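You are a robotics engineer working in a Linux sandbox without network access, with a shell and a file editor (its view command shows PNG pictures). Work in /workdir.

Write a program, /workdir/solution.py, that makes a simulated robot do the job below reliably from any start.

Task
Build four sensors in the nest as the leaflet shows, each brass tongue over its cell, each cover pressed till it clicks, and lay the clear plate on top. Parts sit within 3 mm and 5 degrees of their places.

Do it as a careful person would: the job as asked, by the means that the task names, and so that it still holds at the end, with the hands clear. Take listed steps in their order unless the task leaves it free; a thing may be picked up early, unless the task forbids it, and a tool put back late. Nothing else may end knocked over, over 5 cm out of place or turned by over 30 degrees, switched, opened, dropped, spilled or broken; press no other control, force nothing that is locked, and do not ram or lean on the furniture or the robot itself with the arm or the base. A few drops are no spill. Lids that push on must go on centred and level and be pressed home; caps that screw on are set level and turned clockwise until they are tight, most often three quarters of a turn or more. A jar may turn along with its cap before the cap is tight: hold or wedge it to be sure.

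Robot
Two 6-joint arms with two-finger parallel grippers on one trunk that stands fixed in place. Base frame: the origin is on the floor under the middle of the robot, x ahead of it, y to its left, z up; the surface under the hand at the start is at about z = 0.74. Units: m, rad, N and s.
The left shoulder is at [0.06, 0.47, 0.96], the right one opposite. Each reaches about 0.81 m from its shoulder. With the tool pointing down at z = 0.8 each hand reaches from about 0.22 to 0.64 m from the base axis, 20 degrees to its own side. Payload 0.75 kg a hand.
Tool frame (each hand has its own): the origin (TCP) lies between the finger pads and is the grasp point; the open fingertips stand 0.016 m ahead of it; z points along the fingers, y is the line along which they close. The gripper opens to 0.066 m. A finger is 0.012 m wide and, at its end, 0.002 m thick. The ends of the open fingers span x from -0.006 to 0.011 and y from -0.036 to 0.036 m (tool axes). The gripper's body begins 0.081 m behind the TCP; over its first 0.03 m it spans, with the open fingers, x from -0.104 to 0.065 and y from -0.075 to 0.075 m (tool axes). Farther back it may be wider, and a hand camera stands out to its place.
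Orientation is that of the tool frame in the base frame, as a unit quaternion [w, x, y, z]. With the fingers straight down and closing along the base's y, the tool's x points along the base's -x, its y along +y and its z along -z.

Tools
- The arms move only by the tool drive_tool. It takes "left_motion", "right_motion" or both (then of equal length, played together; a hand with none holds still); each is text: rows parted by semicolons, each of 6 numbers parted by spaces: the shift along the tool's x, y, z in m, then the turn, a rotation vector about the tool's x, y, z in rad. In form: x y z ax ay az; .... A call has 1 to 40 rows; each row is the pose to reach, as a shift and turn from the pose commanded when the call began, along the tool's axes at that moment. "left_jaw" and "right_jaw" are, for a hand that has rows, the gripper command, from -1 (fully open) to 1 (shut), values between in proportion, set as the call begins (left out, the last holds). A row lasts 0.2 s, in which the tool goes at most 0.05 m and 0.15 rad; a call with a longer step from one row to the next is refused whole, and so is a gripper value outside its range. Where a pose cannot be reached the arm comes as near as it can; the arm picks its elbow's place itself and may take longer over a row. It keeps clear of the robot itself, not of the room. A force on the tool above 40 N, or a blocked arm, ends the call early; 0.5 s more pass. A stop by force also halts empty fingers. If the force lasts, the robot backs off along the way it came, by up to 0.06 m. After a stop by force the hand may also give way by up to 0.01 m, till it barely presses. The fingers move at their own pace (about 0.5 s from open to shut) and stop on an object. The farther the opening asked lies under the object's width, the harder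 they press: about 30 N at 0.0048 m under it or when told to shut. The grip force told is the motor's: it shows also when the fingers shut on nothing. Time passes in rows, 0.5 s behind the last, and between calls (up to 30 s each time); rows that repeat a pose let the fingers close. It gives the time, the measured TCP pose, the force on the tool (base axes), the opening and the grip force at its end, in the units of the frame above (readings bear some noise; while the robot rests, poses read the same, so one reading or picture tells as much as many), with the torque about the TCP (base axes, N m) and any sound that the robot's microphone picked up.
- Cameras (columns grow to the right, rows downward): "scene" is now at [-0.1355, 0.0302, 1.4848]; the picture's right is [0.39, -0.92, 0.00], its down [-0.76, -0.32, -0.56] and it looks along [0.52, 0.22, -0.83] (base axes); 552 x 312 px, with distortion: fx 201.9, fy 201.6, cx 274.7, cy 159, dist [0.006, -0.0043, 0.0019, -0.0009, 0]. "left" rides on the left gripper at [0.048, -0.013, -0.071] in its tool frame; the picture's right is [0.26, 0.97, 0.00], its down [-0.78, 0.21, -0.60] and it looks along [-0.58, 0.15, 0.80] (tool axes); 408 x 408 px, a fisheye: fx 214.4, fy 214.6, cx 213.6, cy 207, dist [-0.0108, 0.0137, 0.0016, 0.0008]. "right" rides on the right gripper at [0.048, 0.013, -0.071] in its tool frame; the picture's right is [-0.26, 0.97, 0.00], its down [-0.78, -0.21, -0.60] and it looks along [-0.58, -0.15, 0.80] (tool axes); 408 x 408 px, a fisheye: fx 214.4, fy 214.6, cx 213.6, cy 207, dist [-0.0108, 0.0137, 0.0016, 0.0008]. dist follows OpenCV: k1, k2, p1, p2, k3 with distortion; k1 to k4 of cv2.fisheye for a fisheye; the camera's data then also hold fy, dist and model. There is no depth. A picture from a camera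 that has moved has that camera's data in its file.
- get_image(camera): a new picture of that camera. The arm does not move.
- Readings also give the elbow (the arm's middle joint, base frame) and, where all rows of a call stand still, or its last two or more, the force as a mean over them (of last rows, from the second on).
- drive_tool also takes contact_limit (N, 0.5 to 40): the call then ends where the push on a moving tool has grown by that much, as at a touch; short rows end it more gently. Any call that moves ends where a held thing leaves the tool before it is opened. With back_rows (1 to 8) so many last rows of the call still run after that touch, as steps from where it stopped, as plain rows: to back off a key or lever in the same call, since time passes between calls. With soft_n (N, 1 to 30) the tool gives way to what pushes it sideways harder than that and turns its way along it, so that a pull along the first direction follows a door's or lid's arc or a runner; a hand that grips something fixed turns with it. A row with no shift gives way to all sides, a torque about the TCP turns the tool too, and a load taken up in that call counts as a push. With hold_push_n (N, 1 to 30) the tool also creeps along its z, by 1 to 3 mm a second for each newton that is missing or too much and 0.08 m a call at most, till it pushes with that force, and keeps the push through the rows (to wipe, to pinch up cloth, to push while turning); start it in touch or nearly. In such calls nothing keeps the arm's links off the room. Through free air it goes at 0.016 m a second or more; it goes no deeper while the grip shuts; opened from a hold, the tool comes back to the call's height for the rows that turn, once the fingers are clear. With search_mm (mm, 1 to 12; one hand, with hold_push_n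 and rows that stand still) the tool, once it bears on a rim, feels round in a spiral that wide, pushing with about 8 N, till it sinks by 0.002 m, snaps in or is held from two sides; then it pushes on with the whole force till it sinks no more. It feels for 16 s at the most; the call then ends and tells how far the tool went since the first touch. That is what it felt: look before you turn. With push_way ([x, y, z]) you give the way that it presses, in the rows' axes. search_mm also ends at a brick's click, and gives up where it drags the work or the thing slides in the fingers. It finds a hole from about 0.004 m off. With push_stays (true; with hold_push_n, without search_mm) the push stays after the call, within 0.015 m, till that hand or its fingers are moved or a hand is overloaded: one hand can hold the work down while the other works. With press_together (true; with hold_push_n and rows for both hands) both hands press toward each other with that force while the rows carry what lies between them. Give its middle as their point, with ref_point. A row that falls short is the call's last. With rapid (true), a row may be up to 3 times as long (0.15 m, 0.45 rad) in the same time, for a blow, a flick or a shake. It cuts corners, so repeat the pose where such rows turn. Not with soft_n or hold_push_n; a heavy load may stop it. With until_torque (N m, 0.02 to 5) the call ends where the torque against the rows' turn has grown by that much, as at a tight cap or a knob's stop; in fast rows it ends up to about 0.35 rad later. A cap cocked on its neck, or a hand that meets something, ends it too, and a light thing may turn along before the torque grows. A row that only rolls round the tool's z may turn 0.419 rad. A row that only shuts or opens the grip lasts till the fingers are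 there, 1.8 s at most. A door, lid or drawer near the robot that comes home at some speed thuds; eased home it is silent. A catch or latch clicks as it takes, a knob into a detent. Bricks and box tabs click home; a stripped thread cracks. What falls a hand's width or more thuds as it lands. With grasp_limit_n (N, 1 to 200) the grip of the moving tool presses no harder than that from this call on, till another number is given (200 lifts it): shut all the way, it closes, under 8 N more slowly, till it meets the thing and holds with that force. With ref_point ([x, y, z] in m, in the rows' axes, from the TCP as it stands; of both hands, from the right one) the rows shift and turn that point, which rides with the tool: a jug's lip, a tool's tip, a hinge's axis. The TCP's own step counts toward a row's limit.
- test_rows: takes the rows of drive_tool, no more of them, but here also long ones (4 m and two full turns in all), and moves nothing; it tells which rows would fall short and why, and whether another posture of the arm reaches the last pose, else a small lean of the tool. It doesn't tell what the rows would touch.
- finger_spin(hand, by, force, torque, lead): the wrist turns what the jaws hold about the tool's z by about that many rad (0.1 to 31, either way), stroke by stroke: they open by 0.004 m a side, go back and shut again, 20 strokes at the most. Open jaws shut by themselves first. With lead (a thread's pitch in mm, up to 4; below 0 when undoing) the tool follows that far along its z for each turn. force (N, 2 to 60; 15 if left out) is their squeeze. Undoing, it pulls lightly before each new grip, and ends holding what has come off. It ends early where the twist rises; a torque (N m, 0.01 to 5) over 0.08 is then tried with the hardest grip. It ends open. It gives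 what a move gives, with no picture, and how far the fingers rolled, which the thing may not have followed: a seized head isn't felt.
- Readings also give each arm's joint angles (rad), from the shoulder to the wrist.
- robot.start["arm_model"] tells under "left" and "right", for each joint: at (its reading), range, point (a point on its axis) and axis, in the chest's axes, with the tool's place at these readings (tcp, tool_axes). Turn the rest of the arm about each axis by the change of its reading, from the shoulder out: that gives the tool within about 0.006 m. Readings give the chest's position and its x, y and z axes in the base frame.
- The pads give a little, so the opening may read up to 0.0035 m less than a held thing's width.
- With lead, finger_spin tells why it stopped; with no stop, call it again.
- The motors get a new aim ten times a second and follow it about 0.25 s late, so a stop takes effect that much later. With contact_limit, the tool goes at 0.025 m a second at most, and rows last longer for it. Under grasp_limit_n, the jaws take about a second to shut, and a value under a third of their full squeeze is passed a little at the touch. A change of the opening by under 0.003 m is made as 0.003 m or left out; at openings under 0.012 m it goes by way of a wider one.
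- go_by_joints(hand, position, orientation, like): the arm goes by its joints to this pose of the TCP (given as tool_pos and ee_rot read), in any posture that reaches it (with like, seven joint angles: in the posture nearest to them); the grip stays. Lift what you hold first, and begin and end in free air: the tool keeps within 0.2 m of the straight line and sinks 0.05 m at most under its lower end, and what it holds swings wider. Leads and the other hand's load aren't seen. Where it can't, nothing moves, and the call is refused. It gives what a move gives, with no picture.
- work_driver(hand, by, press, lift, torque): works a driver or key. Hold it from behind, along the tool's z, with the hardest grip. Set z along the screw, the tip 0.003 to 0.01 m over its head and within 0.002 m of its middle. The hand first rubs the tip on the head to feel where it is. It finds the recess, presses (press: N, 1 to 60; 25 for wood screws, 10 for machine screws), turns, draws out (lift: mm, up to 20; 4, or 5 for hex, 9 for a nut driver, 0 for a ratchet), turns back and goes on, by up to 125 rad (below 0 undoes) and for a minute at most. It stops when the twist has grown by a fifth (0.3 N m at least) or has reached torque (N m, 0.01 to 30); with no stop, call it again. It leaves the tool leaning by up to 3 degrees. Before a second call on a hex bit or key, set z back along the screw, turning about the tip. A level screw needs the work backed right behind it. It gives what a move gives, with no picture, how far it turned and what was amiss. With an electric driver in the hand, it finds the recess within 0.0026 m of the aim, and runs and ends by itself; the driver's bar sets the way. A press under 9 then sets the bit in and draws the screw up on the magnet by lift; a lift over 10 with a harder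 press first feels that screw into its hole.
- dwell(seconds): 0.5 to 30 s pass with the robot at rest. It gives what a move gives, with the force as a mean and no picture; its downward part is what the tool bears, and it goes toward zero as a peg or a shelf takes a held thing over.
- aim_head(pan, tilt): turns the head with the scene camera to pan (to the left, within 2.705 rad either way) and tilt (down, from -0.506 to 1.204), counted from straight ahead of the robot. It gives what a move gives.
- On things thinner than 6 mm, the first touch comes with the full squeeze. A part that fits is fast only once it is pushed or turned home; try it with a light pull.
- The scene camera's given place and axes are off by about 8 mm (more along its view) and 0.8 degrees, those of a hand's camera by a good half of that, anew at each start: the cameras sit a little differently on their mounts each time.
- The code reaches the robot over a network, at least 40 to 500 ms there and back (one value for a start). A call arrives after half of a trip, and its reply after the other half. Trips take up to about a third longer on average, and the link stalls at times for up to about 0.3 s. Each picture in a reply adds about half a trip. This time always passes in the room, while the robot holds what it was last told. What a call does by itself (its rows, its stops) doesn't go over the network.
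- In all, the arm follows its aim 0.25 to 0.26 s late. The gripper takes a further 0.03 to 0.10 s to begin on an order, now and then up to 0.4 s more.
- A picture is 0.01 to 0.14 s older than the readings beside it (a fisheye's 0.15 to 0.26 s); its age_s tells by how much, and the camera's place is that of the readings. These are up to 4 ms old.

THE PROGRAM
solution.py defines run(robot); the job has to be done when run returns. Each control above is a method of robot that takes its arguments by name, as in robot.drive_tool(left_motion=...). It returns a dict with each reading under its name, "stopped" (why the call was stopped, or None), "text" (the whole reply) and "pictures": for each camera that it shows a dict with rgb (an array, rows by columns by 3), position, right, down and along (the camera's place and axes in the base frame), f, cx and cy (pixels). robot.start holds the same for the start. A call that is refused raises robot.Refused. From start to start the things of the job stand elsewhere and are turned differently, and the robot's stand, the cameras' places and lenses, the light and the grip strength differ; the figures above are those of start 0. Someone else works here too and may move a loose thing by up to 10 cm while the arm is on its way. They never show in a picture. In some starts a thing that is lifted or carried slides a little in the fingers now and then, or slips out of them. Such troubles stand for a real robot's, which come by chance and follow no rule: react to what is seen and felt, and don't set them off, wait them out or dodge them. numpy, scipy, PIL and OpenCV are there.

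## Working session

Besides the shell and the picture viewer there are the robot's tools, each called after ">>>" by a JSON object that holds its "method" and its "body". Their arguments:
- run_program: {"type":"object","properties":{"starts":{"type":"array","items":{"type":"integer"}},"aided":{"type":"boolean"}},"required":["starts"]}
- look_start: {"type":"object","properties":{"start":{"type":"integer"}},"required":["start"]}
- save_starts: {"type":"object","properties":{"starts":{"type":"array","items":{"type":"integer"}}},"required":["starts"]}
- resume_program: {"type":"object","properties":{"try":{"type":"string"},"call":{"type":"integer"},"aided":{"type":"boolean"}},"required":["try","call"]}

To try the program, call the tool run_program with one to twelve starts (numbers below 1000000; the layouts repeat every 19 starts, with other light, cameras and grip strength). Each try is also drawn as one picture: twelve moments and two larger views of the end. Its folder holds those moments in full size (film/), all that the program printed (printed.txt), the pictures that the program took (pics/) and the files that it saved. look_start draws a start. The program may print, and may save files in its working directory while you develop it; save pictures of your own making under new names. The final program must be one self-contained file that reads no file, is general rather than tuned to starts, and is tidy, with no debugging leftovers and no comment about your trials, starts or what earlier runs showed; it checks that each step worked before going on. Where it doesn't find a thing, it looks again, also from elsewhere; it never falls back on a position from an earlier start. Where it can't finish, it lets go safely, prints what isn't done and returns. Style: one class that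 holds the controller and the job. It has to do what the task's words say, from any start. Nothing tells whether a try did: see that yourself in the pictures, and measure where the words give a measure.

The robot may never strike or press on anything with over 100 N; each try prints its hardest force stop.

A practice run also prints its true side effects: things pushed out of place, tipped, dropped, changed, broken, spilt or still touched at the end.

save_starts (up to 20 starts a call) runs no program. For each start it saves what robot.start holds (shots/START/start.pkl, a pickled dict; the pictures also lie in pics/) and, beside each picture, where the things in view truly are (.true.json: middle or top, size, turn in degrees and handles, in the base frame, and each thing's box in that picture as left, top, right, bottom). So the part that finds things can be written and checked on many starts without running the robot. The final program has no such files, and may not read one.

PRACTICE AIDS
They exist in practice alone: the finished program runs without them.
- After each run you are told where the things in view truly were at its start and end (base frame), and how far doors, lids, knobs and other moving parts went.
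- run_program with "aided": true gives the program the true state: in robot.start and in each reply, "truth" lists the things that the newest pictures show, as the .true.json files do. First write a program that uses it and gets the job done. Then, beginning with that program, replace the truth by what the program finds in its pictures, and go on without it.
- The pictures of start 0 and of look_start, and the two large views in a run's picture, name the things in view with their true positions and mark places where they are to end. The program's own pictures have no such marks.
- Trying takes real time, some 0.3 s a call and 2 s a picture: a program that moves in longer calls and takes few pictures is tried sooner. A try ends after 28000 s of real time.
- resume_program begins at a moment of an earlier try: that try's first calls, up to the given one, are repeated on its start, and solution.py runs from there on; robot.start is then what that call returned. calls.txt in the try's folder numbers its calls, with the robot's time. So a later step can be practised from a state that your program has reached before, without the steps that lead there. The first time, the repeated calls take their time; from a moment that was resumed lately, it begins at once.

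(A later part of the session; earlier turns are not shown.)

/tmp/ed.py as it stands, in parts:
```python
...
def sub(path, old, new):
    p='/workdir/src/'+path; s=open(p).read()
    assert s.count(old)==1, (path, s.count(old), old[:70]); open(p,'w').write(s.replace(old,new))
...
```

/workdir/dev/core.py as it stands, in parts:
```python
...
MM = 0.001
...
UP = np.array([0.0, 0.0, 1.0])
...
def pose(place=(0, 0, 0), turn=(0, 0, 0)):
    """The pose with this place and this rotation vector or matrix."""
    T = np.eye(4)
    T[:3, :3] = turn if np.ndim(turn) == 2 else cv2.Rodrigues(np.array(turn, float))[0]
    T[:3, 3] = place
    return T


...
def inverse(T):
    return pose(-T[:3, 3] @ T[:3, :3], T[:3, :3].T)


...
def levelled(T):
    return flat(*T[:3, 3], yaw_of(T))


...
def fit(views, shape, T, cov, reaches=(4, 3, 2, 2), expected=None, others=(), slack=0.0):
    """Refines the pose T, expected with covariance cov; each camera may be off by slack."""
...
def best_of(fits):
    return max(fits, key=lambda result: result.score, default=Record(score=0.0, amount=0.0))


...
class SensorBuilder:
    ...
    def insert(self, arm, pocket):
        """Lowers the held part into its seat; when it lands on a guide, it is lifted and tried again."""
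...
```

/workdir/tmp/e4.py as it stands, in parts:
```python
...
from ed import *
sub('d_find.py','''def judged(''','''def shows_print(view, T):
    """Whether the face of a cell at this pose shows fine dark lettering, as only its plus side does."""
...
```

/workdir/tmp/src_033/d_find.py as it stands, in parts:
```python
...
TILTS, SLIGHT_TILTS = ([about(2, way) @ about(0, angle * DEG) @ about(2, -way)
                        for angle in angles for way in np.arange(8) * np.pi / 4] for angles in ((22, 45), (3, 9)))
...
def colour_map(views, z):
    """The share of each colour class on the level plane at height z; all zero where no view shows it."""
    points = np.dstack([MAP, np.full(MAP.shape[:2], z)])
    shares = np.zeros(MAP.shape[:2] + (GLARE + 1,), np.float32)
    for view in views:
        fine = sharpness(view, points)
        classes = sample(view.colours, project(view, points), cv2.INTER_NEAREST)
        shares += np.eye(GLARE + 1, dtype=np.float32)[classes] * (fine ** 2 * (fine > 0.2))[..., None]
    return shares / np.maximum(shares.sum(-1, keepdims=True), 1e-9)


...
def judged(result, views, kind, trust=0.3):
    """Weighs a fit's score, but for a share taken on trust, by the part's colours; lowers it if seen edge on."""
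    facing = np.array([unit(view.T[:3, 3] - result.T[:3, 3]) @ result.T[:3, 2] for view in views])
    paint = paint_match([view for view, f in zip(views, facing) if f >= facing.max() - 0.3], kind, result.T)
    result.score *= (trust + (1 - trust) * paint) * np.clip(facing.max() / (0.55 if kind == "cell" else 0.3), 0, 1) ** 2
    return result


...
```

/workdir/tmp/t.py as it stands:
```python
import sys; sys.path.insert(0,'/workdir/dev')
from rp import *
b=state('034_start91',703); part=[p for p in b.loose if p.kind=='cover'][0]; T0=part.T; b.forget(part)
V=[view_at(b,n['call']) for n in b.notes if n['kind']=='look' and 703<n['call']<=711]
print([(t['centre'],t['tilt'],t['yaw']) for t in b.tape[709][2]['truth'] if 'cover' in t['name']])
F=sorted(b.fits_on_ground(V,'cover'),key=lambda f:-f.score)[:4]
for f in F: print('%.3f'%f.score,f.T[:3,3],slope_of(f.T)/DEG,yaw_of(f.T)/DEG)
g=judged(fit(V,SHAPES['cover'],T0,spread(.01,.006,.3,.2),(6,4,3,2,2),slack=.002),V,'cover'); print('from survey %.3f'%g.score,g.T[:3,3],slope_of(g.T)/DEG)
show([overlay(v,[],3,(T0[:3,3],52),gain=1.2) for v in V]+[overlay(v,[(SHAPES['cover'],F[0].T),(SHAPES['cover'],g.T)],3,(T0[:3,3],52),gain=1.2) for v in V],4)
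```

```bash
cd /workdir; cat src/a_geom.py src/b_shape.py
```

```text
"""Builds four sensors in the nest as the leaflet shows and lays the clear plate on top.

The arms' readings are several degrees off, so all fine work is done by sight: outline models of
the parts are fitted to the hand cameras' pictures, and a held part is steered relative to the seat
that shows in the same picture. Poses are 4 x 4 matrices; units are m, rad, N and s.
"""
from contextlib import suppress
from functools import lru_cache
from itertools import islice, product
from types import SimpleNamespace as Record

import cv2
import numpy as np
from scipy.optimize import least_squares
from scipy.spatial.transform import Rotation

MM = 0.001
DEG = np.pi / 180
UP = np.array([0.0, 0.0, 1.0])


# ---------------------------------------------------------------- poses

def pose(place=(0, 0, 0), turn=(0, 0, 0)):
    """The pose with this place and this rotation vector or matrix."""
    T = np.eye(4)
    T[:3, :3] = turn if np.ndim(turn) == 2 else cv2.Rodrigues(np.array(turn, float))[0]
    T[:3, 3] = place
    return T


def about(axis, angle):
    """A turn about the x, y or z axis (0, 1, 2)."""
    T, a, b = np.eye(4), (axis + 1) % 3, (axis + 2) % 3
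    T[a, a] = T[b, b] = np.cos(angle)
    T[b, a] = np.sin(angle)
    T[a, b] = -T[b, a]
    return T


def flat(x, y, z, yaw=0.0):
    return pose((x, y, z)) @ about(2, yaw)


def raised(T, height):
    return pose(UP * height) @ T


def inverse(T):
    return pose(-T[:3, 3] @ T[:3, :3], T[:3, :3].T)


def apply(T, points):
    return np.asarray(points) @ T[:3, :3].T + T[:3, 3]


def change(start, end):
    """The shift and rotation vector that lead from one pose to another, in the first one's axes."""
    T = inverse(start) @ end
    return np.r_[T[:3, 3], Rotation.from_matrix(T[:3, :3]).as_rotvec()]


def changed(T, step):
    return T @ pose(step[:3], step[3:])


def yaw_of(T):
    return np.arctan2(T[1, 0] - T[0, 1], T[0, 0] + T[1, 1])


def slope_of(T):
    return np.arccos(np.clip(T[2, 2], -1, 1))


def levelled(T):
    return flat(*T[:3, 3], yaw_of(T))


def nearest_half_turn(T, like):
    """Of the two poses of a thing that looks the same turned by half, the one more like another."""
    return T if T[:3, 0] @ like[:3, 0] > 0 else T @ about(2, np.pi)


def norm(v):
    return np.linalg.norm(v, axis=-1)


def unit(v):
    return v / np.maximum(norm(v), 1e-12)[..., None]


# ---------------------------------------------------------------- the arms' kinematics

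UPPER_ARM = np.array([0.05955, 0.0, 0.3])
FOREARM = 0.3
HAND = 0.1997
FLANGE = about(1, np.pi / 2)
DOWN = about(1, np.pi)
WRIST_REACH = 0.600
JOINT_LOW = np.array([-2.9, -1.7, 0.3, -2.0, 0.3, -2.97])
JOINT_HIGH = np.array([2.9, 1.15, 2.9, 2.0, 2.12, 2.97])


def tool_pose(arm, q):
    T = pose(arm.shoulder) @ about(2, arm.side * q[0]) @ about(1, q[1]) @ pose(UPPER_ARM)
    T = T @ about(1, q[2] - np.pi / 2) @ pose((FOREARM, 0, 0))
    T = T @ about(0, arm.side * q[3]) @ about(1, q[4]) @ about(0, arm.side * q[5])
    return T @ pose((HAND, 0, 0)) @ FLANGE


def joints_for(arm, T):
    """Joint angles (elbow up) for one tool pose or a stack of them; beyond reach the elbow is straight."""
    wrist = T[..., :3, 3] - HAND * T[..., :3, 2] - arm.shoulder
    d, upper = norm(wrist), norm(UPPER_ARM)
    heading = np.arctan2(wrist[..., 1], wrist[..., 0])
    rise = np.arcsin(wrist[..., 2] / d)
    first = rise + np.arccos(np.clip((upper ** 2 + d ** 2 - FOREARM ** 2) / (2 * upper * d), -1, 1))
    second = rise - np.arccos(np.clip((FOREARM ** 2 + d ** 2 - upper ** 2) / (2 * FOREARM * d), -1, 1))
    lift = np.arctan2(UPPER_ARM[2], UPPER_ARM[0]) - first
    along = np.stack([np.cos(heading) * np.cos(second), np.sin(heading) * np.cos(second), np.sin(second)], -1)
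    across = np.stack([-np.sin(heading), np.cos(heading), 0 * heading], -1)
    M = np.stack([along, across, np.cross(along, across)], -2) @ T[..., :3, :3] @ FLANGE[:3, :3].T
    return np.stack([arm.side * heading, lift, np.pi / 2 - second - lift,
                     arm.side * np.arctan2(M[..., 1, 0], -M[..., 2, 0]), np.arccos(np.clip(M[..., 0, 0], -1, 1)),
                     arm.side * np.arctan2(M[..., 0, 1], M[..., 0, 2])], -1)


def stretch(arm, T):
    """The distance from the shoulder to the wrist."""
    return norm(T[..., :3, 3] - HAND * T[..., :3, 2] - arm.shoulder)


def reachable(arm, T, spare=0.0):
    q = joints_for(arm, T) - arm.offset
    bend = q[..., 2] - np.arctan2(UPPER_ARM[0], UPPER_ARM[2])
    span = (norm(UPPER_ARM) + FOREARM) * np.cos(bend / 2)
    within = ((q > JOINT_LOW + 10 * spare) & (q < JOINT_HIGH - 10 * spare)).all(-1)
    return within & (np.maximum(span, stretch(arm, T)) < WRIST_REACH - spare)


def jacobian(arm, q, point):
    """How each joint shifts a point of the tool (rows 0 to 2) and turns it (rows 3 to 5), in base axes."""
    T = tool_pose(arm, q) @ pose(point)
    J = np.array([change(T, tool_pose(arm, q + step) @ pose(point)) for step in np.eye(6) * 1e-5]).T * 1e5
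    return np.vstack([T[:3, :3] @ J[:3], T[:3, :3] @ J[3:]])


# ---------------------------------------------------------------- shapes (given in mm)
# A shape is a set of convex solids and of points along their edges. Each point knows the way its
# edge runs, the two faces that meet there, how well it shows as an outline (rim) and as an inner
# edge (crease), and, if that is known, how the colour changes across it going outward (tint).

RED, GOLD, SHINY, DARK = (-0.7, 0.7, 0.3), (-0.7, -0.2, 0.9), (-0.8, -0.3, 0.4), (0.4, 0.4, 0.4)
FIELDS = ("at", "way", "face", "other", "out", "rim", "crease", "length", "tint")


def oblong(x0, x1, y0, y1, radius=0.0):
    corners = np.array([[x1, y1], [x0, y1], [x0, y0], [x1, y0]], float)
    if not radius:
        return corners
    centres = corners - radius * np.sign(corners - corners.mean(0))
    angles = (np.arange(4)[:, None] + np.linspace(0, 1, 5)) * np.pi / 2
    return (centres[:, None] + radius * np.stack([np.cos(angles), np.sin(angles)], -1)).reshape(-1, 2)


def circle(radius, x=0.0, sides=24):
    angles = np.arange(sides) * 2 * np.pi / sides
    return radius * (1 + 3.3 / sides ** 2) * np.c_[np.cos(angles), np.sin(angles)] + (x, 0)


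def ring(outline, z):
    return np.c_[outline, np.full(len(outline), z)]


def edge_points(start, end, face, other, rim, crease, tint, spacing):
    length = norm(end - start)
    count = np.maximum(1, np.round(length / (spacing * MM))).astype(int)
    i = np.repeat(np.arange(len(start)), count)
    share = (np.arange(len(i)) - np.repeat(np.cumsum(count) - count, count) + 0.5) / count[i]
    return Record(at=start[i] + (end - start)[i] * share[:, None], way=unit(end - start)[i], face=face[i],
                  other=other[i], out=unit(face + other)[i], rim=np.full(len(i), float(rim)),
                  crease=(crease * np.ones(len(start)))[i], length=(length / count)[i],
                  tint=np.tile(np.array(tint, float), (len(i), 1)), solids=[])


def loft(rings, T=np.eye(4), rim=1.0, crease=0.5, tint=(0, 0, 0), spacing=2.0):
    """The convex solid between two rings of corners."""
    V = np.array([apply(T, r * MM) for r in rings])
    W = np.roll(V, -1, 1)
    sides = unit(np.cross(W[1] - V[0], V[1] - W[0]))
    bottom, top = (np.tile(sign * unit(np.cross(V[k], W[k]).sum(0)), (len(sides), 1)) for k, sign in ((0, -1), (1, 1)))
    face, other = np.vstack([bottom, sides, sides]), np.vstack([sides, top, np.roll(sides, 1, 0)])
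    shape = edge_points(np.vstack([V[0], V[1], V[0]]), np.vstack([W[0], W[1], V[1]]), face, other,
                        rim, ((face * other).sum(1) < 0.8) * crease * rim, tint, spacing)
    normals, corners = np.vstack([sides, bottom[:1], top[:1]]), V.reshape(-1, 3)
    shape.solids = [Record(planes=np.c_[normals, -(corners @ normals.T).max(0)], corners=corners)]
    return shape


def prism(outline, z0, z1, T=np.eye(4), **look):
    return loft([ring(outline, z0), ring(outline, z1)], T, **look)


def mark(outline, z, T=np.eye(4), rim=2.0, tint=(0, 0, 0)):
    """A flat, coloured patch on a top face."""
    corners, up = apply(T, ring(outline, z + 0.1) * MM), np.tile(T[:3, 2], (len(outline), 1))
    shape = edge_points(corners, np.roll(corners, -1, 0), up, up, rim, rim, tint, 2.0)
    shape.out = np.cross(shape.way, T[:3, 2])
    return shape


def joined(shapes):
    return Record(solids=sum((s.solids for s in shapes), []),
                  **{name: np.concatenate([getattr(s, name) for s in shapes]) for name in FIELDS})


def moved_solids(solids, T):
    back = inverse(T)
    return [Record(planes=s.planes @ back, corners=apply(T, s.corners)) for s in solids]


def moved(shape, T):
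    copy = Record(**vars(shape))
    copy.at, copy.solids = apply(T, shape.at), moved_solids(shape.solids, T)
    for name in ("way", "face", "other", "out"):
        setattr(copy, name, getattr(shape, name) @ T[:3, :3].T)
    return copy


def brackets(half_x, half_y, thick, leg, z0, z1, T, rim):
    """Four L-shaped walls round the corners of a pocket."""
    walls = []
    for a, b in oblong(-1, 1, -1, 1):
        for along_x, along_y in ((leg, 0), (0, leg)):
            xs = sorted((a * (half_x - along_x), a * (half_x + thick)))
            ys = sorted((b * (half_y - along_y), b * (half_y + thick)))
            walls.append(prism(oblong(*xs, *ys), z0, z1, T, rim=rim))
    return walls


NEST_HEIGHT, NEST_HALF = 14 * MM, np.array([119.7, 84.3]) * MM
PIN_X, PIN_HEIGHT = 103 * MM, 42 * MM
POCKETS = [flat(x * 47.5 * MM, y * 33.4 * MM, 0, (1 - y) * np.pi / 2) for x, y in ((-1, 1), (1, 1), (-1, -1), (1, -1))]
ARROW = np.array([[3.9, 24.5], [3.9, 36.2], [9.3, 36.2], [0, 48.4], [-9.3, 36.2], [-3.9, 36.2], [-3.9, 24.5]])
ARROW_MIDDLE = np.array([0, 35.9 * MM, 0])
LEDGE, FLOOR, CELL_X, MODULE_X = 7.0, 9.7, -17.7, 15.15


def nest_shape():
    slab = prism(oblong(*np.outer(NEST_HALF, (-1, 1)).ravel() / MM), -14, 0, crease=1.0, spacing=3.0)
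    slab.rim, slab.crease = (weight * (slab.at[:, 2] > -0.1 * MM) for weight in (slab.rim, slab.crease))
    pieces = [slab] + [prism(circle(3.9, side * PIN_X / MM, 12), 0, 40.5, rim=0.5) for side in (-1, 1)]
    for pocket in POCKETS:
        pieces += [mark(ARROW, 0, pocket, tint=RED)] + brackets(37.7, 18.55, 2.4, 14, 0, 5, pocket, 0.5)
    return joined(pieces)


def shell_shape():
    pieces = [prism(oblong(-36.35, 36.35, -17.05, 17.05, 7.8), 0, LEDGE, crease=0.3),
              prism(oblong(-33.6, 33.6, -14.8, 14.8, 5.3), LEDGE, FLOOR, rim=0.3),
              mark(circle(7.15, CELL_X), FLOOR, tint=SHINY), prism(oblong(-8.9, 8.9, 17, 21.4), 1, 6.7, rim=0.3)]
    pieces += [prism(oblong(13.1, 15.1, -3.1, 3.1), FLOOR, FLOOR + 3, flat(CELL_X * MM, 0, 0, angle * DEG), rim=0.5)
               for angle in (45, 135, 225, 315)]
    pieces += brackets(12.15, 11.05, 1.7, 5.7, FLOOR, FLOOR + 3, pose((MODULE_X * MM, 0, 0)), 0.5)
    stem = pose((0, 18.6 * MM, 6 * MM)) @ about(0, 0.347 - np.pi / 2)
    pieces += [prism(circle(radius, sides=12), z0, z1, stem, rim=rim, crease=0)
               for radius, z0, z1, rim in ((6.75, 2, 22.7, 0.7), (6.35, 22.7, 30, 0.3), (3.5, 30, 40.7, 0.7))]
    return joined(pieces)


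def cell_shape():
    disc = prism(circle(12.15), 0, 5, crease=1.0)
    disc.rim *= np.where(disc.at[:, 2] > 0.1 * MM, 1.0, 0.3)
    return joined([disc])


def module_shape():
    return joined([prism(oblong(-13.25, 13.25, -11.7, 11.7), 3.5, 5.1, crease=0), prism(oblong(-11, 11, -10, 10), 0, 3.5, rim=0.1),
                   prism(oblong(-0.8, 9.1, -7, 7), 5.1, 7.65), prism(oblong(-28.1, -8, -3.05, 3.05), 5.4, 6, crease=0, tint=GOLD)])


def cover_shape():
    return joined([prism(oblong(-36.55, 36.55, -17.2, 17.2, 7.7), 0, 12, crease=0.7), mark(circle(1.9, sides=8), 12, tint=DARK)])


def plate_shape():
    sheet = prism(oblong(-114, 114, -39.9, 39.9), 0, 12, crease=1.0, spacing=4.0)
    holes = [mark(circle(5.1, side * PIN_X / MM, 12), 12, rim=1.0) for side in (-1, 1)]
    return joined([sheet, prism(circle(14.7), 12, 34.7, rim=2.0, crease=0.15)] + holes)


TIP = np.array([3.1 * MM, 0, 16 * MM])


@lru_cache(64)
def finger_shape(gap):
    """Both fingers, in tool axes."""
    pieces = []
    for side in (1, -1):
        half = gap / MM / 2
        rings = [np.array([[x1, side * (half + outer), z], [x0, side * (half + outer), z],
                           [x0, side * (half + inner), z], [x1, side * (half + inner), z]])[::side]
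                 for x0, x1, inner, outer, z in ((-23.3, 19.8, 5.7, 28.1, -44), (-1.7, 7.9, 0.15, 1.9, 15.75))]
        finger = loft(rings, crease=0, tint=DARK, spacing=1.5)
        finger.rim *= finger.at[:, 2] > -40 * MM
        root = prism(oblong(-27, 27, *sorted((side * (half + 3.5), side * (half + 31.5)))), -81, -45, rim=0, spacing=5)
        pieces += [finger, root]
    return joined(pieces)


SHAPES = dict(nest=nest_shape(), shell=shell_shape(), cell=cell_shape(), module=module_shape(),
              cover=cover_shape(), plate=plate_shape())
GRIPPER_BODY = joined([prism(oblong(*across), *along, spacing=5) for across, along in (
    ((-38, 42, -68, 68), (-115, -78)), ((38, 64, -26, 26), (-88, -63)), ((-106, -38, -44, 44), (-137, -96)))])
BODY_IN_VIEW = prism(oblong(-200, -60, -150, 150), -50, -42, spacing=100)
```

```bash
cd /workdir; cat src/e_plan.py; cat dev/hooks.py dev/wrap.py dev/build.py
```

```text
# ---------------------------------------------------------------- grips, seats and clearances

WIDEST, OPEN_WIDE, OPEN_NARROW, OPEN_TIGHT = 66 * MM, 10 * MM, 5 * MM, 3.5 * MM
OPEN_GRIPPER = joined([GRIPPER_BODY, finger_shape(WIDEST)])
PARKED = dict(left=pose((0.33, 0.52, 0.95)) @ DOWN, right=pose((0.33, -0.52, 0.95)) @ DOWN)
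MAT_THICKNESS, POST_RADIUS = 11 * MM, 11.5 * MM
TRUNK_FRONT, TRUNK_TOP = 0.162, 0.86
TOPPLE = 110 * DEG
BODY_CORNERS = np.vstack([solid.corners - (0, 0, back) for solid in GRIPPER_BODY.solids for back in (0, 0.04)])

# Where each part sits (a shell in its pocket, the plate on the nest, the rest in the shell), how far
# over that place it meets its guides, how much play these leave, and its weight.
SEATS = dict(shell=Record(T=np.eye(4), entry=5 * MM, play=1.5 * MM, weight=0.3),
             cell=Record(T=pose((CELL_X * MM, 0, FLOOR * MM)), entry=3 * MM, play=1.0 * MM, weight=0.0),
             module=Record(T=pose((MODULE_X * MM, 0, FLOOR * MM)), entry=3 * MM, play=1.0 * MM, weight=0.0),
             cover=Record(T=pose((0, 0, 9.3 * MM)), entry=3 * MM, play=1.0 * MM, weight=0.1),
             plate=Record(T=pose((0, 0, 20.5 * MM)), entry=21.5 * MM, play=1.5 * MM, weight=2.5))
COVER_HOME = pose((0, 0, 8 * MM))
ENDS = {kind: np.array([[-x, 0, 0], [x, 0, 0], [0, -y, 0], [0, y, 0]]) * MM
        for kind, (x, y) in dict(shell=(36, 17), cell=(12, 12), module=(11, 10), cover=(36, 17), plate=(103, 20)).items()}


def misplacement(kind, seat, T):
    """How far the ends and sides of a part lie from their places, along the axes of its guides."""
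    miss = apply(inverse(seat) @ T, ENDS[kind]) - ENDS[kind]
    if kind == "cell":
        miss[:, :2] = apply(inverse(seat @ about(2, np.pi / 4)), T[:3, 3])[:2]
    return miss


def make_grips(width, turns, height, steepest=45, rough=False):
    """Tool poses in a part's axes: the pads' lowest point at this height, the tool leaning about the closing line."""
    grips = []
    for turn in turns:
        for lean in np.arange(-steepest, steepest + 1, 5) * DEG:
            corner = TIP + (4.8 * MM * np.clip(lean / 0.4, -1, 1), 0, 0)
            z = (height - min(2.5 * abs(lean), 1.3)) * MM + (4.8 * MM - abs(corner[0] - TIP[0])) * abs(np.sin(lean))
            T = flat(0, 0, z, turn * DEG) @ about(1, -lean) @ DOWN @ pose(-corner)
            cost = 3 * rough + ((lean + 0.15) / 0.5) ** 2 + (max(lean - 0.35, 0) / 0.15) ** 2
            grips.append(Record(T=T, held=T, width=width * MM, rough=rough, cost=cost))
    return grips


def shifted(grip, x, y, cost):
    T = pose((x * MM, y * MM, 0)) @ grip.T
    return Record(T=T, held=T, width=grip.width, rough=grip.rough, cost=grip.cost + cost)


def beside_stem(grips, level):
    """These grips, shifted to either side until the fingers clear the shell's stem, which lies lower by level."""
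    edges = np.vstack([np.linspace((x0, 0, 15.75), (x1, 0, -44), 80) for x0, x1 in ((-1.7, -23.3), (7.9, 19.8))]) * MM
    beside = []
    for grip in grips:
        x, _, z = (apply(grip.T, edges) / MM + level * UP).T
        for side in (-1, 1):
            shift = 3.5 + max((half - side * x[z < top]).max(initial=0) for half, top in ((8.9, 8), (6.75, 18.5)))
            if shift < 25:
                beside.append(shifted(grip, side * shift, 0, (shift / 25) ** 4))
    return beside


def askew(grips):
    """These grips at a slant to the long sides of a part, which turns square as the fingers shut."""
    slanted = []
    for grip, slant in product(grips, np.array([-32, -20, 20, 32]) * DEG):
        middle = apply(grip.T, TIP)
        if abs(middle[0]) + grip.width / 2 * np.tan(abs(slant)) < 32 * MM:
            slanted.append(Record(T=pose(middle) @ about(2, slant) @ pose(-middle) @ grip.T, held=grip.T, rough=True,
                                  width=grip.width + 26 * MM * abs(slant), cost=grip.cost + 2.5 + 5 * slant ** 2))
    return slanted


GRIPS = dict(
    shell=beside_stem(make_grips(34, (0, 180), 3.4), 0),
    cell=make_grips(24.5, range(0, 360, 90), 2.0) + make_grips(24.5, np.arange(0, 360, 30)[np.arange(12) % 3 > 0], 2.0, rough=True),
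    module=(make_grips(23, (0, 180), 2.0) + make_grips(34.7, (48.5, 131.5, 228.5, 311.5), 2.0, rough=True)
            + [shifted(grip, 0, y, 1) for grip in make_grips(26.5, (90, 270), 2.0, 10, rough=True) for y in (-10.5, 10.5)]),
    cover=beside_stem(make_grips(34, (0, 180), 4.5), LEDGE),
    plate=make_grips(30, range(0, 360, 15), 17, 55),
    pin=make_grips(8, range(0, 360, 15), 24))
GRIPS["shell"] += askew(GRIPS["shell"])
GRIPS["cover"] += askew([shifted(grip, x, 0, abs(x) / 30) for grip in make_grips(34, (0, 180), 3.5) for x in (-21, 0, 21)])


def approach_axes(T):
    """Axes for coming down on a grip: the second is its closing line, the third as near upright as can be."""
    level = unit(np.cross(T[:3, 1], UP))
    return np.c_[level, T[:3, 1], np.cross(level, T[:3, 1])]


def backed_off(T, distance):
    return pose(approach_axes(T)[:, 2] * distance) @ T


def pressing_poses(arm, point):
    """Tool poses, with their costs, that put the shut fingers' end on a point and lean only in the arm's plane."""
    outward = np.arctan2(*(point - arm.shoulder)[1::-1])
    for lean in np.arange(0, 0.9, 0.05):
        for turn in (0, np.pi / 2, -np.pi / 2):
            corner = TIP + (4.8 * MM * min(lean / 0.1, 1) * np.cos(turn), 0, 0)
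            yield flat(*point, outward) @ about(1, -lean) @ DOWN @ about(2, turn) @ pose(-corner), lean ** 2 + 0.2 * abs(turn)


def shoves(kind, T):
    """Pushes on a part's sides: the point pushed, the way out from it, the finger's way and where the part ends."""
    half = SHAPES[kind].solids[0].corners.max(0) * (1, 1, 0)
    gyration = (0.6 * norm(half)) ** 2
    for side, aside, slant, length in product(range(4), (-0.65, 0, 0.65), (-0.5, 0, 0.5), (0.022, 0.04)):
        facing, after = about(2, side * np.pi / 2), T
        point, way = apply(facing, (1, aside, 0)) * half, -length * (levelled(T) @ facing @ about(2, slant))[:3, 0]
        for _ in range(10):
            step = way @ after[:3, :3] * (0.1, 0.1, 0)
            slide = (gyration * step + point * (point @ step)) / (gyration + point @ point)
            after = after @ pose(slide, np.cross(point, slide) / gyration)
        yield Record(point=apply(T, point), out=(levelled(T) @ facing)[:3, 0], way=way, after=after)


def toppled(grip):
    """The tool's pose once it has swung the held cell well past upright, about the closing line."""
    return pose(turn=-grip.T[:3, 1] * np.sign(grip.T[2, 0]) * TOPPLE) @ pose(-2.5 * MM * UP) @ grip.T


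def look_alikes(kind, T):
    """The poses in which a part looks the same."""
    turns = dict(cell=range(0, 360, 15), cover=(0, 180), plate=(0, 180)).get(kind, (0,))
    return [T @ about(2, turn * DEG) for turn in turns]


def strain(arm, T):
    """The cost of working at these tool poses: high when rolled or near the arm's limits or the trunk."""
    within = reachable(arm, T, 2 * MM) & reachable(arm, pose(UP * 0.02) @ T, 1 * MM)
    q = joints_for(arm, T)
    cost = (np.maximum(stretch(arm, T) - 0.57, 0) / 0.022) ** 2 + (T[..., 2, 1] / 0.35) ** 2
    cost += (q[..., 3] / 1.3) ** 6 + (np.maximum(0.6 - q[..., 4], 0) / 0.15) ** 2 + (q[..., 5] / 3) ** 6
    corners = T[..., :3, :3] @ BODY_CORNERS.T + T[..., :3, 3:]
    off_trunk = (corners[..., 0, :] - TRUNK_FRONT + np.maximum(corners[..., 2, :] - TRUNK_TOP, 0)).min(-1)
    return np.where(within & (off_trunk > 0), cost + (np.maximum(0.035 - off_trunk, 0) / 0.008) ** 2, np.inf)


def assorted(ranked, count):
    """So many of a ranked list: the first ones, and ever fewer of the later ones."""
    ranks = np.geomspace(count / 2, max(len(ranked), count) + count / 2 - 1, count) - count / 2
    return [ranked[k] for k in np.unique(np.maximum(np.round(ranks).astype(int), np.arange(count))) if k < len(ranked)]


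def drawn_in(arm, T):
    """The pose, drawn toward the shoulder as far as the arm's reach demands."""
    inward = unit((arm.shoulder - T[:3, 3] + HAND * T[:3, 2]) * (1, 1, 0))
    for distance in np.arange(0, 0.2, 1 * MM):
        if reachable(arm, pose(inward * distance) @ T):
            return pose(inward * distance) @ T
    return T


def depth_gap(points, solids, most):
    """The least distance of the points from the solids, negative inside them, up to a bound."""
    for solid in solids:
        low, high = solid.corners.min(0) - most, solid.corners.max(0) + most
        near = points[((points > low) & (points < high)).all(1)]
        most = (near @ solid.planes[:, :3].T + solid.planes[:, 3]).max(1).min(initial=most)
    return most


def distance_between(mover, T, fixed, most=0.012):
    points, solids = apply(T, mover.at), moved_solids(mover.solids, T)
    low, high = points.min(0) - most, points.max(0) + most
    near = [s for s in fixed.solids if (s.corners.max(0) > low).all() and (s.corners.min(0) < high).all()]
    inside = fixed.at[((fixed.at > low) & (fixed.at < high)).all(1)]
    return min(depth_gap(points, near, most), depth_gap(inside, solids, most))


def keeps_clear(T, gap, obstacles, graze=0.0):
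    """Whether the open gripper keeps clear of the obstacles, or only grazes them, at this pose and just above it."""
    return all(distance_between(finger_shape(round(gap, 3)), S, obstacles) > 0.5 * MM - graze
               and distance_between(GRIPPER_BODY, S, obstacles) > 7 * MM - 2 * graze for S in (T, backed_off(T, 5 * MM)))


@lru_cache
def shell_placings(pocket):
    """The tool poses, in the nest's axes, that can set a shell in a pocket beside the other three, and their costs."""
    full = joined([SHAPES["nest"]] + [moved(SHAPES["shell"], other) for other in POCKETS])
    placings = [(raised(POCKETS[pocket], 3 * MM) @ grip.T, grip) for grip in GRIPS["shell"] if not grip.rough]
    placings = [(T, grip.cost) for T, grip in placings if keeps_clear(T, grip.width + OPEN_NARROW, full)]
    return tuple(map(np.array, zip(*placings)))


def hardship(arms, nests, doubt):
    """For each pose of the nest, known to within a doubt, the cost of working in its least handy pocket."""
    nests = np.array([[pose((doubt, 0, 0)) @ T @ about(2, way * doubt * 10) for way in (-1, 1)] for T in nests])
    costs = [np.min([strain(arm, nests[:, :, None] @ tools) + extra for arm in arms], (0, 3))
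             for tools, extra in map(shell_placings, range(len(POCKETS)))]
    return np.minimum(np.max(costs, (0, 2)), 100)


def droop(arm, q):
    """How far each joint sags under its load, and by how much more it trails through friction."""
    lever = -jacobian(arm, q, (0, 0, -0.11))[2]
    sag = lever * (0, 0.043, 0.033, 0.2, 0.023, 0)
    if arm.held is not None:
        sag = sag - jacobian(arm, q, TIP)[2] * SEATS[arm.held.kind].weight / STIFFNESS
    return sag, np.array([0.0045, 0.0015, 0.006, 0.001, 0.0, 0.003]) + np.abs(lever) * (0, 0.022, 0, 0, 0, 0)


STIFFNESS = np.array([43, 265, 227, 15, 37, 15])


def within_reach(q):
    return np.clip(q, JOINT_LOW + (0, 0, 0.13, 0, 0, -0.05), JOINT_HIGH + 0.05)


def slide_spread(held, deviations):
    """The covariance of a held part's pose, from deviations along and about the tool's axes at the fingertips."""
    X = pose(-TIP) @ held
    A = np.kron(np.eye(2), X[:3, :3].T)
    A[:3, 3:] = X[:3, :3].T @ np.cross(np.eye(3), X[:3, 3]).T
    return A @ np.diag(np.square(deviations)) @ A.T

    def log(s, *a):
        line = '%4d ' % (len(s.robot.tape) - 1) + ' '.join(x if isinstance(x, str) else np.array2string(np.array(x), precision=1, floatmode='fixed') for x in a)
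        open('log.txt', 'a').write(line + '\n')
    def relocate(s, views, part, radius):
        T0 = part.T; _note(s, 'before', what=part.kind, view=views[-1].call, T=T0); r = super().relocate(views, part, radius)
        s.log('relocate', part.kind, '%.2f' % r.score, change(T0, part.T) * 1e3); _note(s, 'fit', what=part.kind, view=views[-1].call, T=part.T, how='relocate', score=r.score); return r
    def track_nest(s, view, radius):
        T0 = s.nest.T; r = super().track_nest(view, radius)
        s.log('nest %.2f %d' % (r.score, r.amount), change(T0, s.nest.T) * 1e3); _note(s, 'fit', what='nest', view=view.call, T=s.nest.T, how='nest', sensors=[dict(x) for x in s.sensors], score=r.score); return r
    def track_shell(s, view, pocket, doubt):
        r = super().track_shell(view, pocket, doubt)
        s.log('shell', str(pocket), '%.2f %d' % (r.score, r.amount), change(POCKETS[pocket], s.sensors[pocket]['shell'])[[0, 1, 5]] * 1e3); _note(s, 'fit', what='shell', view=view.call, T=r.T, how='shell', score=r.score); return r
    def track_held(s, view):
        p = view.arm.held; T0 = p.grip; r = super().track_held(view)
        s.log('held', p.kind, '%.2f %d' % (r.score, r.amount), change(T0, p.grip) * 1e3, 'gap %.1f' % (view.gap * 1e3), 'tip', apply(inverse(p.grip), TIP) * 1e3); _note(s, 'fit', what=p.kind, view=view.call, T=r.T, how='held', grip=p.grip, score=r.score); return r
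    def home_in(s, arm, T, points, *a, **kw):
        n = len(s.robot.tape); r = super().home_in(arm, T, points, *a, **kw)
        s.log('home' if r else 'HELDUP', 'n=%d' % (len(s.robot.tape) - n), ((apply(s.tool(arm), points) - apply(T, points)) * 1e3)[:2].ravel()); return r
    def install(s, kind, pockets):
        s.robot.states[len(s.robot.tape) - 1] = _pk.dumps({k: v for k, v in vars(s).items() if k not in ('robot', 'reading')})
        try: return super().install(kind, pockets)
        except Mishap as e: s.log('MISHAP', str(e), 'gaps', [s.gap(a) * 1e3 for a in s.arms]); raise
    def may_let_go(s, kind, miss, perch, attempt):
        r = super().may_let_go(kind, miss, perch, attempt); s.log('DOWN?', kind, str(r), 'xy', np.abs(miss[:, :2]).max(0) * 1e3, 'z', miss[:, 2] * 1e3, s.true(kind), 'perch %.1f' % (perch * 1e3)); return r
    def true(s, kind, T=None):
        arm = [a for a in s.arms if not a.parked][0]
        p = (s.tool(arm) @ arm.held.grip if T is None else T)[:3, 3]
        L = [r['truth'] for _, _, r in s.robot.tape[-6:] if r.get('truth')]
        L = [t for t in (L[-1] if L else []) if kind in t['name']]
        if not L: return ''
        t = min(L, key=lambda t: norm(np.array(t['centre'])[:2] - p[:2]))
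        if norm(np.array(t['centre'])[:2] - p[:2]) > .04: return ''
        return 'TRUE z %.1f..%.1f tilt %d' % (*(np.array(t['foot_top_z']) * 1e3 - 765 - SEATS[kind].T[2, 3] * 1e3), t['tilt'])
    def measure_laid(s, views, part, pocket):
        r = super().measure_laid(views, part, pocket)
        s.log('LAID', part.kind, str(pocket), 'views %d score %.2f excess %.2f' % (len(views), r.score, r.excess), change(s.seat(part.kind, pocket), r.T) * 1e3, s.true(part.kind, r.T)); _note(s, 'fit', what=part.kind, view=views[-1].call, T=r.T, how='laid', score=r.score); return r
    def press_cover(s, *a):
        r = super().press_cover(*a); s.log('PRESS', str(r)); return r
    def note_loose(s, kind, T):
        s.log('FOUND', kind, T[:3, 3] * 1e3, 'yaw %d slope %d' % (yaw_of(T) / DEG, slope_of(T) / DEG)); return super().note_loose(kind, T)
    def seek(s, kind, point):
        s.log('SEEK', kind, point * 1e3); return super().seek(kind, point)
    def seek_everywhere(s):
        s.log('RESURVEY'); return super().seek_everywhere()
    def plan(s, kind, pockets):
        p = super().plan(kind, pockets)
        if p: s.log('PLAN', kind, str(p.pocket), p.arm.name, 'relay' if p.relay is not None else '', 'rough' * p.grip.rough, 'narrow' * (p.opening < .007) + '-tight' * (p.opening < .004), 'lean %d' % (np.arctan2(-p.grip.T[2, 0], -p.grip.T[2, 2]) / DEG), 'cost %.1f' % p.cost, p.part.T[:3, 3] * 1e3, 'slope %d' % (slope_of(p.part.T) / DEG))
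        return p
    def seek_nest(s):
        T0 = s.nest.T; super().seek_nest(); s.log('NESTAT', s.nest.T[:3, 3] * 1e3, yaw_of(s.nest.T) / DEG, 'moved', (s.nest.T[:3, 3] - T0[:3, 3]) * 1e3)
    def anchor(s, arm, T):
        s.log('ANCHOR', arm.name); return super().anchor(arm, T)
    def turn_over(s, part):
        s.log('TURNOVER', part.T[:3, 3] * 1e3); r = super().turn_over(part)
        L = [r['truth'] for _, _, r in s.robot.tape[-6:] if r.get('truth')]
        s.log('TURNED', str([(np.round(np.array(t['centre']) * 1e3).tolist(), t['tilt']) for t in (L[-1] if L else []) if 'cell' in t['name']])); return r

# ---- development logger
import pickle as _pk, time as _time, traceback as _tb
_PLAIN = ('clock', 'chest position', 'chest axes', 'head pan, tilt')
class _Tape:
    def __init__(s, robot): s.r = robot; s.start = robot.start; s.Refused = robot.Refused; s.tape = [('start', {}, s.slim(robot.start))]; s.notes = []; s.states = {}; s.truth = robot.start.get('truth')
    def slim(s, d): return {k: ({c: {**{a: b for a, b in p.items() if a != 'rgb'}, 'png': cv2.imencode('.png', p['rgb'])[1]} for c, p in v.items() if c != 'scene'} if k == 'pictures' and v else v) for k, v in d.items()}
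    def __getattr__(s, name):
        def call(**kw):
            out = getattr(s.r, name)(**kw); s.tape.append((name, kw, s.slim(out)))
            for line in out['text'].splitlines():
                if line.split(':')[0] not in _PLAIN and not line.startswith(('left', 'right', 'truth', 'stops so far')): open('log.txt', 'a').write('%4d TEXT %s\n' % (len(s.tape) - 1, line[:200])) if name != 'get_image' else 0
            return out
        return call
def _note(b, kind, **kw): b.robot.notes.append(dict(kind=kind, call=len(b.robot.tape) - 1, **kw))
class _Dev(SensorBuilder):
    def follow(s, arm, path, *a, **kw):
        q0 = s.joints(arm); out = super().follow(arm, path, *a, **kw)
        _note(s, 'move', arm=arm.name, q0=q0, goal=path[-1], before=path[-2] if len(path) > 1 else q0, cmd=joints_for(arm, arm.command) + arm.offset, q=s.joints(arm), held=arm.held and arm.held.kind, offset=arm.offset.copy(), n=len(path), ok=out)
        return out
    def look(s, arm):
        v = super().look(arm); v.call = len(s.robot.tape) - 1
        _note(s, 'look', arm=arm.name, q=v.q, gap=v.gap, T=v.T); return v
    def calibrate_mount(s, arm, views):
        m = arm.mount; r = super().calibrate_mount(arm, views); s.log('mount', arm.name, 'score %.2f' % r, change(np.eye(4), arm.mount @ inverse(m)) * 1e3); return r
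    def calibrate_joints(s, sightings):
        r = super().calibrate_joints(sightings)
        s.log('calib rms %.2f' % r, [sum(v.arm is a for v, _, _ in sightings) for a in s.arms], 'nest', s.nest.T[:3, 3] * 1e3, yaw_of(s.nest.T) / DEG)
        _note(s, 'calib', arms={a.name: dict(offset=a.offset.copy(), mount=a.mount, seen_mount=a.seen_mount) for a in s.arms}, nest=s.nest.T, rms=r); return r
#DEVHOOKS
def run(robot):
    np.set_printoptions(suppress=True, linewidth=200); t = _Tape(robot); t0 = _time.time()
    try: _Dev(t).run()
    except Exception: print(_tb.format_exc()[-700:])
    print('real %.0f s cpu %.0f' % (_time.time() - t0, _time.process_time()))
    _pk.dump(dict(tape=t.tape, notes=t.notes, states=t.states), open('tape.pkl', 'wb'))
import glob,sys,os
core=''.join(open(f).read() for f in sorted(glob.glob('/workdir/src/[a-z]_*.py')))
open('/workdir/dev/core.py','w').write(core)
if 'final' not in sys.argv:
    w=open('/workdir/dev/wrap.py').read()
    core+=w.replace('#DEVHOOKS',''.join(open(f).read() for f in sys.argv[1:]))
open('/workdir/solution.py','w').write(core); compile(core,'solution.py','exec'); print(len(core.splitlines()),'lines')
```

```bash
cd /workdir; cat > tmp/e.py <<'EOF'
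import sys; sys.path.insert(0,'/workdir/dev')
from ed import *
sub('d_find.py','''    for view in views:
        view.blurred.clear()
    return best_of(fits)
''','''    if not upright and best_of(fits).score > 0.5 * traits.least:
        centre = pose(UP * traits.blob[0] * MM / 2)
        level = levelled(best_of(fits).T @ centre)
        fits += [judged(fit(views, shape, level @ tilt @ inverse(centre), cov, slack=2 * MM), views, kind) for tilt in TILTS[:8]]
    for view in views:
        view.blurred.clear()
    return best_of(fits)
''')
EOF
cp -r src tmp/src_034; python3 tmp/e.py; python3 dev/build.py dev/hooks.py; time python3 tmp/t.py; cat dev/seekdata.py
```

```text
2059 lines
[([0.429, -0.083, 0.779], 0, -91.0), ([0.495, -0.084, 0.779], 0, -92.0)]
0.588 [ 0.3971 -0.4441  0.7427] 27.442246310992054 5.676940935517977
0.515 [ 0.3971 -0.4465  0.7434] 1.001938178701033 5.037499827002497
0.139 [ 0.6117 -0.3638  0.7657] 0.524081981042099 89.38684031356094
0.112 [ 0.5835 -0.4229  0.7418] 1.0325409701908392 -1.1209030565325326
from survey 0.614 [ 0.3974 -0.4441  0.7427] 27.176507470429534
"""collects all candidate fits of all seek events -> tmp/seek_<part>.pkl"""
import sys,re,os; sys.path.insert(0,'/workdir/dev')
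os.environ['OMP_NUM_THREADS']='1'
from rp import *
cv2.setNumThreads(1)
def events(run):
    L=[l.split() for l in open('/workdir/runs/%s/log.txt'%run).read().replace('[',' ').replace(']',' ').splitlines()]
    out=[]
    if run.startswith('025'):
        for k,l in enumerate(L):
            if l[1]=='PLAN': kind,pt=l[2],l[-5:-2]
            if l[1]=='DROP': kind,pt=l[2],l[3:6]
            if l[1]=='MISHAP' and ('dropped' in l or 'where' in l or 'missed' in l): L[k]=[l[0],'SEEK',kind,*pt]
    for k,l in enumerate(L):
        if l[1]=='SEEK' and k+1<len(L) and L[k+1][1]!='RESURVEY':
            found=[]
            for m in L[k+1:]:
                if m[1] in('SEEK','RESURVEY','PLAN','LAID','relocate'): break
                if m[1]=='FOUND': found.append(np.array(m[3:6],float)/1e3)
            out.append(Record(run=run,call=int(l[0]),end=int(m[0]),kind=l[2],point=np.array(l[3:6],float)/1e3,found=found))
    return out
def setup(b,states,e):
    cs=[c for c in states if c>e.call]
    if not cs: return None
    c=min(cs); vars(b).update(pickle.loads(states[c]))
    if not hasattr(b,'posts'): b.posts=np.zeros(MAP.shape[:2],bool)
    b.loose=[p for p in b.loose if all(norm(p.T[:3,3]-f)>.001 for f in e.found)]
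    calls=[n['call'] for n in b.notes if n['kind']=='look' and e.call<n['call']<=min(c,e.end)][:4]
    return [view_at(b,k) for k in calls]
if __name__=='__main__':
  runs=sorted(os.path.basename(r) for r in glob.glob('/workdir/runs/%s_*'%sys.argv[2]))[int(sys.argv[1])::2]; D=[]
  for run in runs:
    E=events(run)
    if not E: continue
    b=builder(run); states=pickle.load(open('/workdir/runs/%s/tape.pkl'%run,'rb'))['states']
    for e in E:
        V=setup(b,states,e)
        if not V or not b.count(e.kind): continue
        kind=e.kind; traits=KINDS[kind]; t0=time.time(); C=[]
        for place in blobs(V,kind,b.mat_height,b.open_ground()):
            for nm,tl in (('GL',LEVEL),('GT',TILTS)): C.append((nm,identify(V,kind,place,b.mat_height,tl)))
        t1=time.time(); point=np.r_[e.point[:2],b.mat_height]; ground=b.nest.T[2,3]+8*MM-traits.rest
        near=map_distance(map_outline(moved(b.assembly(),b.nest.T).solids))<.02
        places=ring(point[:2]+grid(*[(.05,1.8*traits.reach)]*2),ground+traits.blob[0]*MM)
        places=sorted(places[near[map_cell(places)]],key=lambda p:norm(p-point))
        for nm,tl in (('NL',LEVEL),('NT',TILTS)):
            for place in places[:None if tl is LEVEL else 12]: C.append((nm,identify(V,kind,place,ground,tl)))
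        e.C=[(nm,f.score,f.T) for nm,f in C if f.score>0]; e.views=[v.call for v in V]
        e.truth=[t for c in e.views for t in b.tape[c][2].get('truth') or [] if kind in t['name']]
        e.state=pickle.dumps({k:v for k,v in vars(b).items() if k in('nest','sensors','loose','mat','mat_height','far_edge','posts')})
        D.append(e); print(run,e.call,kind,len(e.C),'%.0f+%.0f s'%(t1-t0,time.time()-t1),flush=True)
    pickle.dump(D,open('/workdir/tmp/seek_%s%s.pkl'%(sys.argv[1],sys.argv[2]),'wb'))
real	0m7.119s
user	0m7.091s
sys	0m0.183s
```

```bash
cd /workdir; cat dev/rp.py; ls runs | tr '\n' ' ' | cut -c1-3000; df -h /workdir | tail -1
```

```text
"""offline helpers: load tapes, rebuild views, draw overlays"""
import sys,pickle,glob,time; sys.path.insert(0,'/workdir/dev')
from core import *
from PIL import Image
np.set_printoptions(precision=4,suppress=True,linewidth=190)
def load(run):
    d=pickle.load(open(glob.glob('/workdir/runs/%s/tape.pkl'%run)[0],'rb')); return d['tape'],d['notes']
def fat(r):
    if not r.get('pictures'): return r
    return {**r,'pictures':{c:{**p,'rgb':cv2.imdecode(p['png'],1)} for c,p in r['pictures'].items()}}
class Replay:
    Refused=type('Refused',(Exception,),{})
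    def __init__(s,tape): s.tape=tape; s.k=0; s.start=fat(tape[0][2])
    def __getattr__(s,name):
        def call(**kw):
            s.k+=1; n,_,r=s.tape[s.k]; assert n==name,(s.k,n,name); return fat(r)
        return call
def builder(run):
    tape,notes=load(run); b=SensorBuilder(Replay(tape if (tape[0][2].get('pictures') or {}).get('left') else load('013_start5')[0])); b.notes=notes; b.tape=tape
    c=[n for n in notes if n['kind']=='calib']
    if c:
        for a in b.arms: vars(a).update(c[-1]['arms'][a.name])
        b.nest=Record(kind='nest',T=c[-1]['nest']); b.mat_height=b.nest.T[2,3]-NEST_HEIGHT
    return b
def view_at(b,call):
    n=[n for n in b.notes if n['kind']=='look' and n['call']==call][0]
    v=make_view(fat(b.tape[call][2])['pictures'][n['arm']]); v.arm=[a for a in b.arms if a.name==n['arm']][0]; v.q=n['q']; v.gap=n['gap']; v.call=call
    return b.placed(v)
def all_views(b): return [view_at(b,n['call']) for n in b.notes if n['kind']=='look']
COL=[(255,0,255),(255,255,0),(0,255,0),(0,160,255)]
def overlay(v,items=(),s=1.0,crop=None,others=(),gain=1.0,text='',mask=False):
    im=np.clip(255*(v.rgb/255.)**(1/gain),0,255).astype(np.uint8)
    if mask: im[cv2.morphologyEx(v.free.astype(np.uint8),cv2.MORPH_GRADIENT,np.ones((2,2)))>0]=(255,0,0)
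    im=cv2.resize(im,None,fx=s,fy=s,interpolation=cv2.INTER_CUBIC)
    for k,(m,T) in enumerate(items):
        i,w=edges_in_view(v,m,T,others)
        if len(i):
          for u in (project(v,apply(T,m.at[i]))+.5)*s-.5: cv2.circle(im,(int(u[0]*16),int(u[1]*16)),12,COL[k%4],-1,cv2.LINE_AA,4)
    if crop is not None:
        c,r=crop; c=project(v,np.array(c)[None])[0] if len(c)==3 else c; im=cv2.getRectSubPix(im,(int(round(2*r*s)),)*2,(float(int(c[0]*s)),float(int(c[1]*s))))
    im=np.ascontiguousarray(im[::-1,::-1]); cv2.putText(im,text,(3,13),0,.45,(255,255,0),1,cv2.LINE_AA); return im
def show(ims,cols=4,name='m'):
    ims=list(ims); ims+=[np.zeros_like(ims[0])]*(-len(ims)%cols)
    Image.fromarray(np.vstack([np.hstack(ims[i:i+cols]) for i in range(0,len(ims),cols)])).save('/workdir/tmp/%s.png'%name)
NAMES={'sensor shell':'shell','button cell':'cell','radio module':'module','snap cover':'cover','weight plate':'plate','sensor nest':'nest'}
def truth_at(b,call):
    while not b.tape[call][2].get('truth'): call-=1
    T=b.tape[call][2]['truth']; T=T['things'] if isinstance(T,dict) else T; out=[]
    for t in T:
        k=NAMES[t['name']]; P=flat(*t['centre'],t['yaw']*DEG)@pose({'shell':(0,-.0205,-.012),'module':(.0075,0,-.004),'cell':(0,0,-.0025),'cover':(0,0,-.006),'plate':(0,0,-.017),'nest':(0,0,-.014)}[k])
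        out.append(Record(kind=k,T=P,tilt=t['tilt']))
    return out
def calibrated(run):
    tape,notes=load(run); b=SensorBuilder(Replay(tape)); b.tape=tape; b.notes=notes; V=b.get_bearings(); return b,V
def state(run,call=None):
    st=pickle.load(open('/workdir/runs/%s/tape.pkl'%run,'rb'))['states']; b=builder(run)
    vars(b).update(pickle.loads(st[max(c for c in st if call is None or c<=call)]))
    for p in b.loose: [vars(p).setdefault(*kv) for kv in (('studied',-2),('face_up',p.kind!='cell' or p.T[2,3]<.764 and p.T[2,3]>b.mat_height+.004),('overturned',False))]
    return b
002_start1 003_start0 004_start0 005_start0 006_start0 007_start0 007_start3 008_start0 008_start1 009_start0 010_start0 010_start5 010_start7 010_start9 011_start0 011_start5 012_start0 013_start0 013_start5 014_start0 014_start2 014_start5 015_start5 016_start5 017_start0 017_start1 017_start2 017_start3 017_start4 017_start6 018_start10 018_start11 018_start13 018_start3 018_start4 018_start5 018_start6 018_start7 018_start8 018_start9 019_start4 020_start4 022_start10 022_start12 022_start14 022_start15 022_start16 022_start17 022_start18 022_start3 022_start8 023_start19 023_start22 023_start23 023_start25 023_start26 023_start28 023_start31 023_start32 023_start35 024_start38 024_start39 024_start40 024_start43 024_start47 024_start49 024_start52 024_start55 025_start41 025_start42 025_start44 025_start45 025_start46 025_start48 025_start50 025_start51 026_start58 026_start60 026_start61 026_start63 026_start65 026_start66 026_start67 026_start69 026_start70 026_start73 027_start67 028_start63 029_start70 030_start44 031_start60 032_start63 033_start63 034_start76 034_start78 034_start79 034_start81 034_start82 034_start84 034_start86 034_start89 034_start91 034_start94 
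/dev/vda        252G  8.6G   73G  11% /
```

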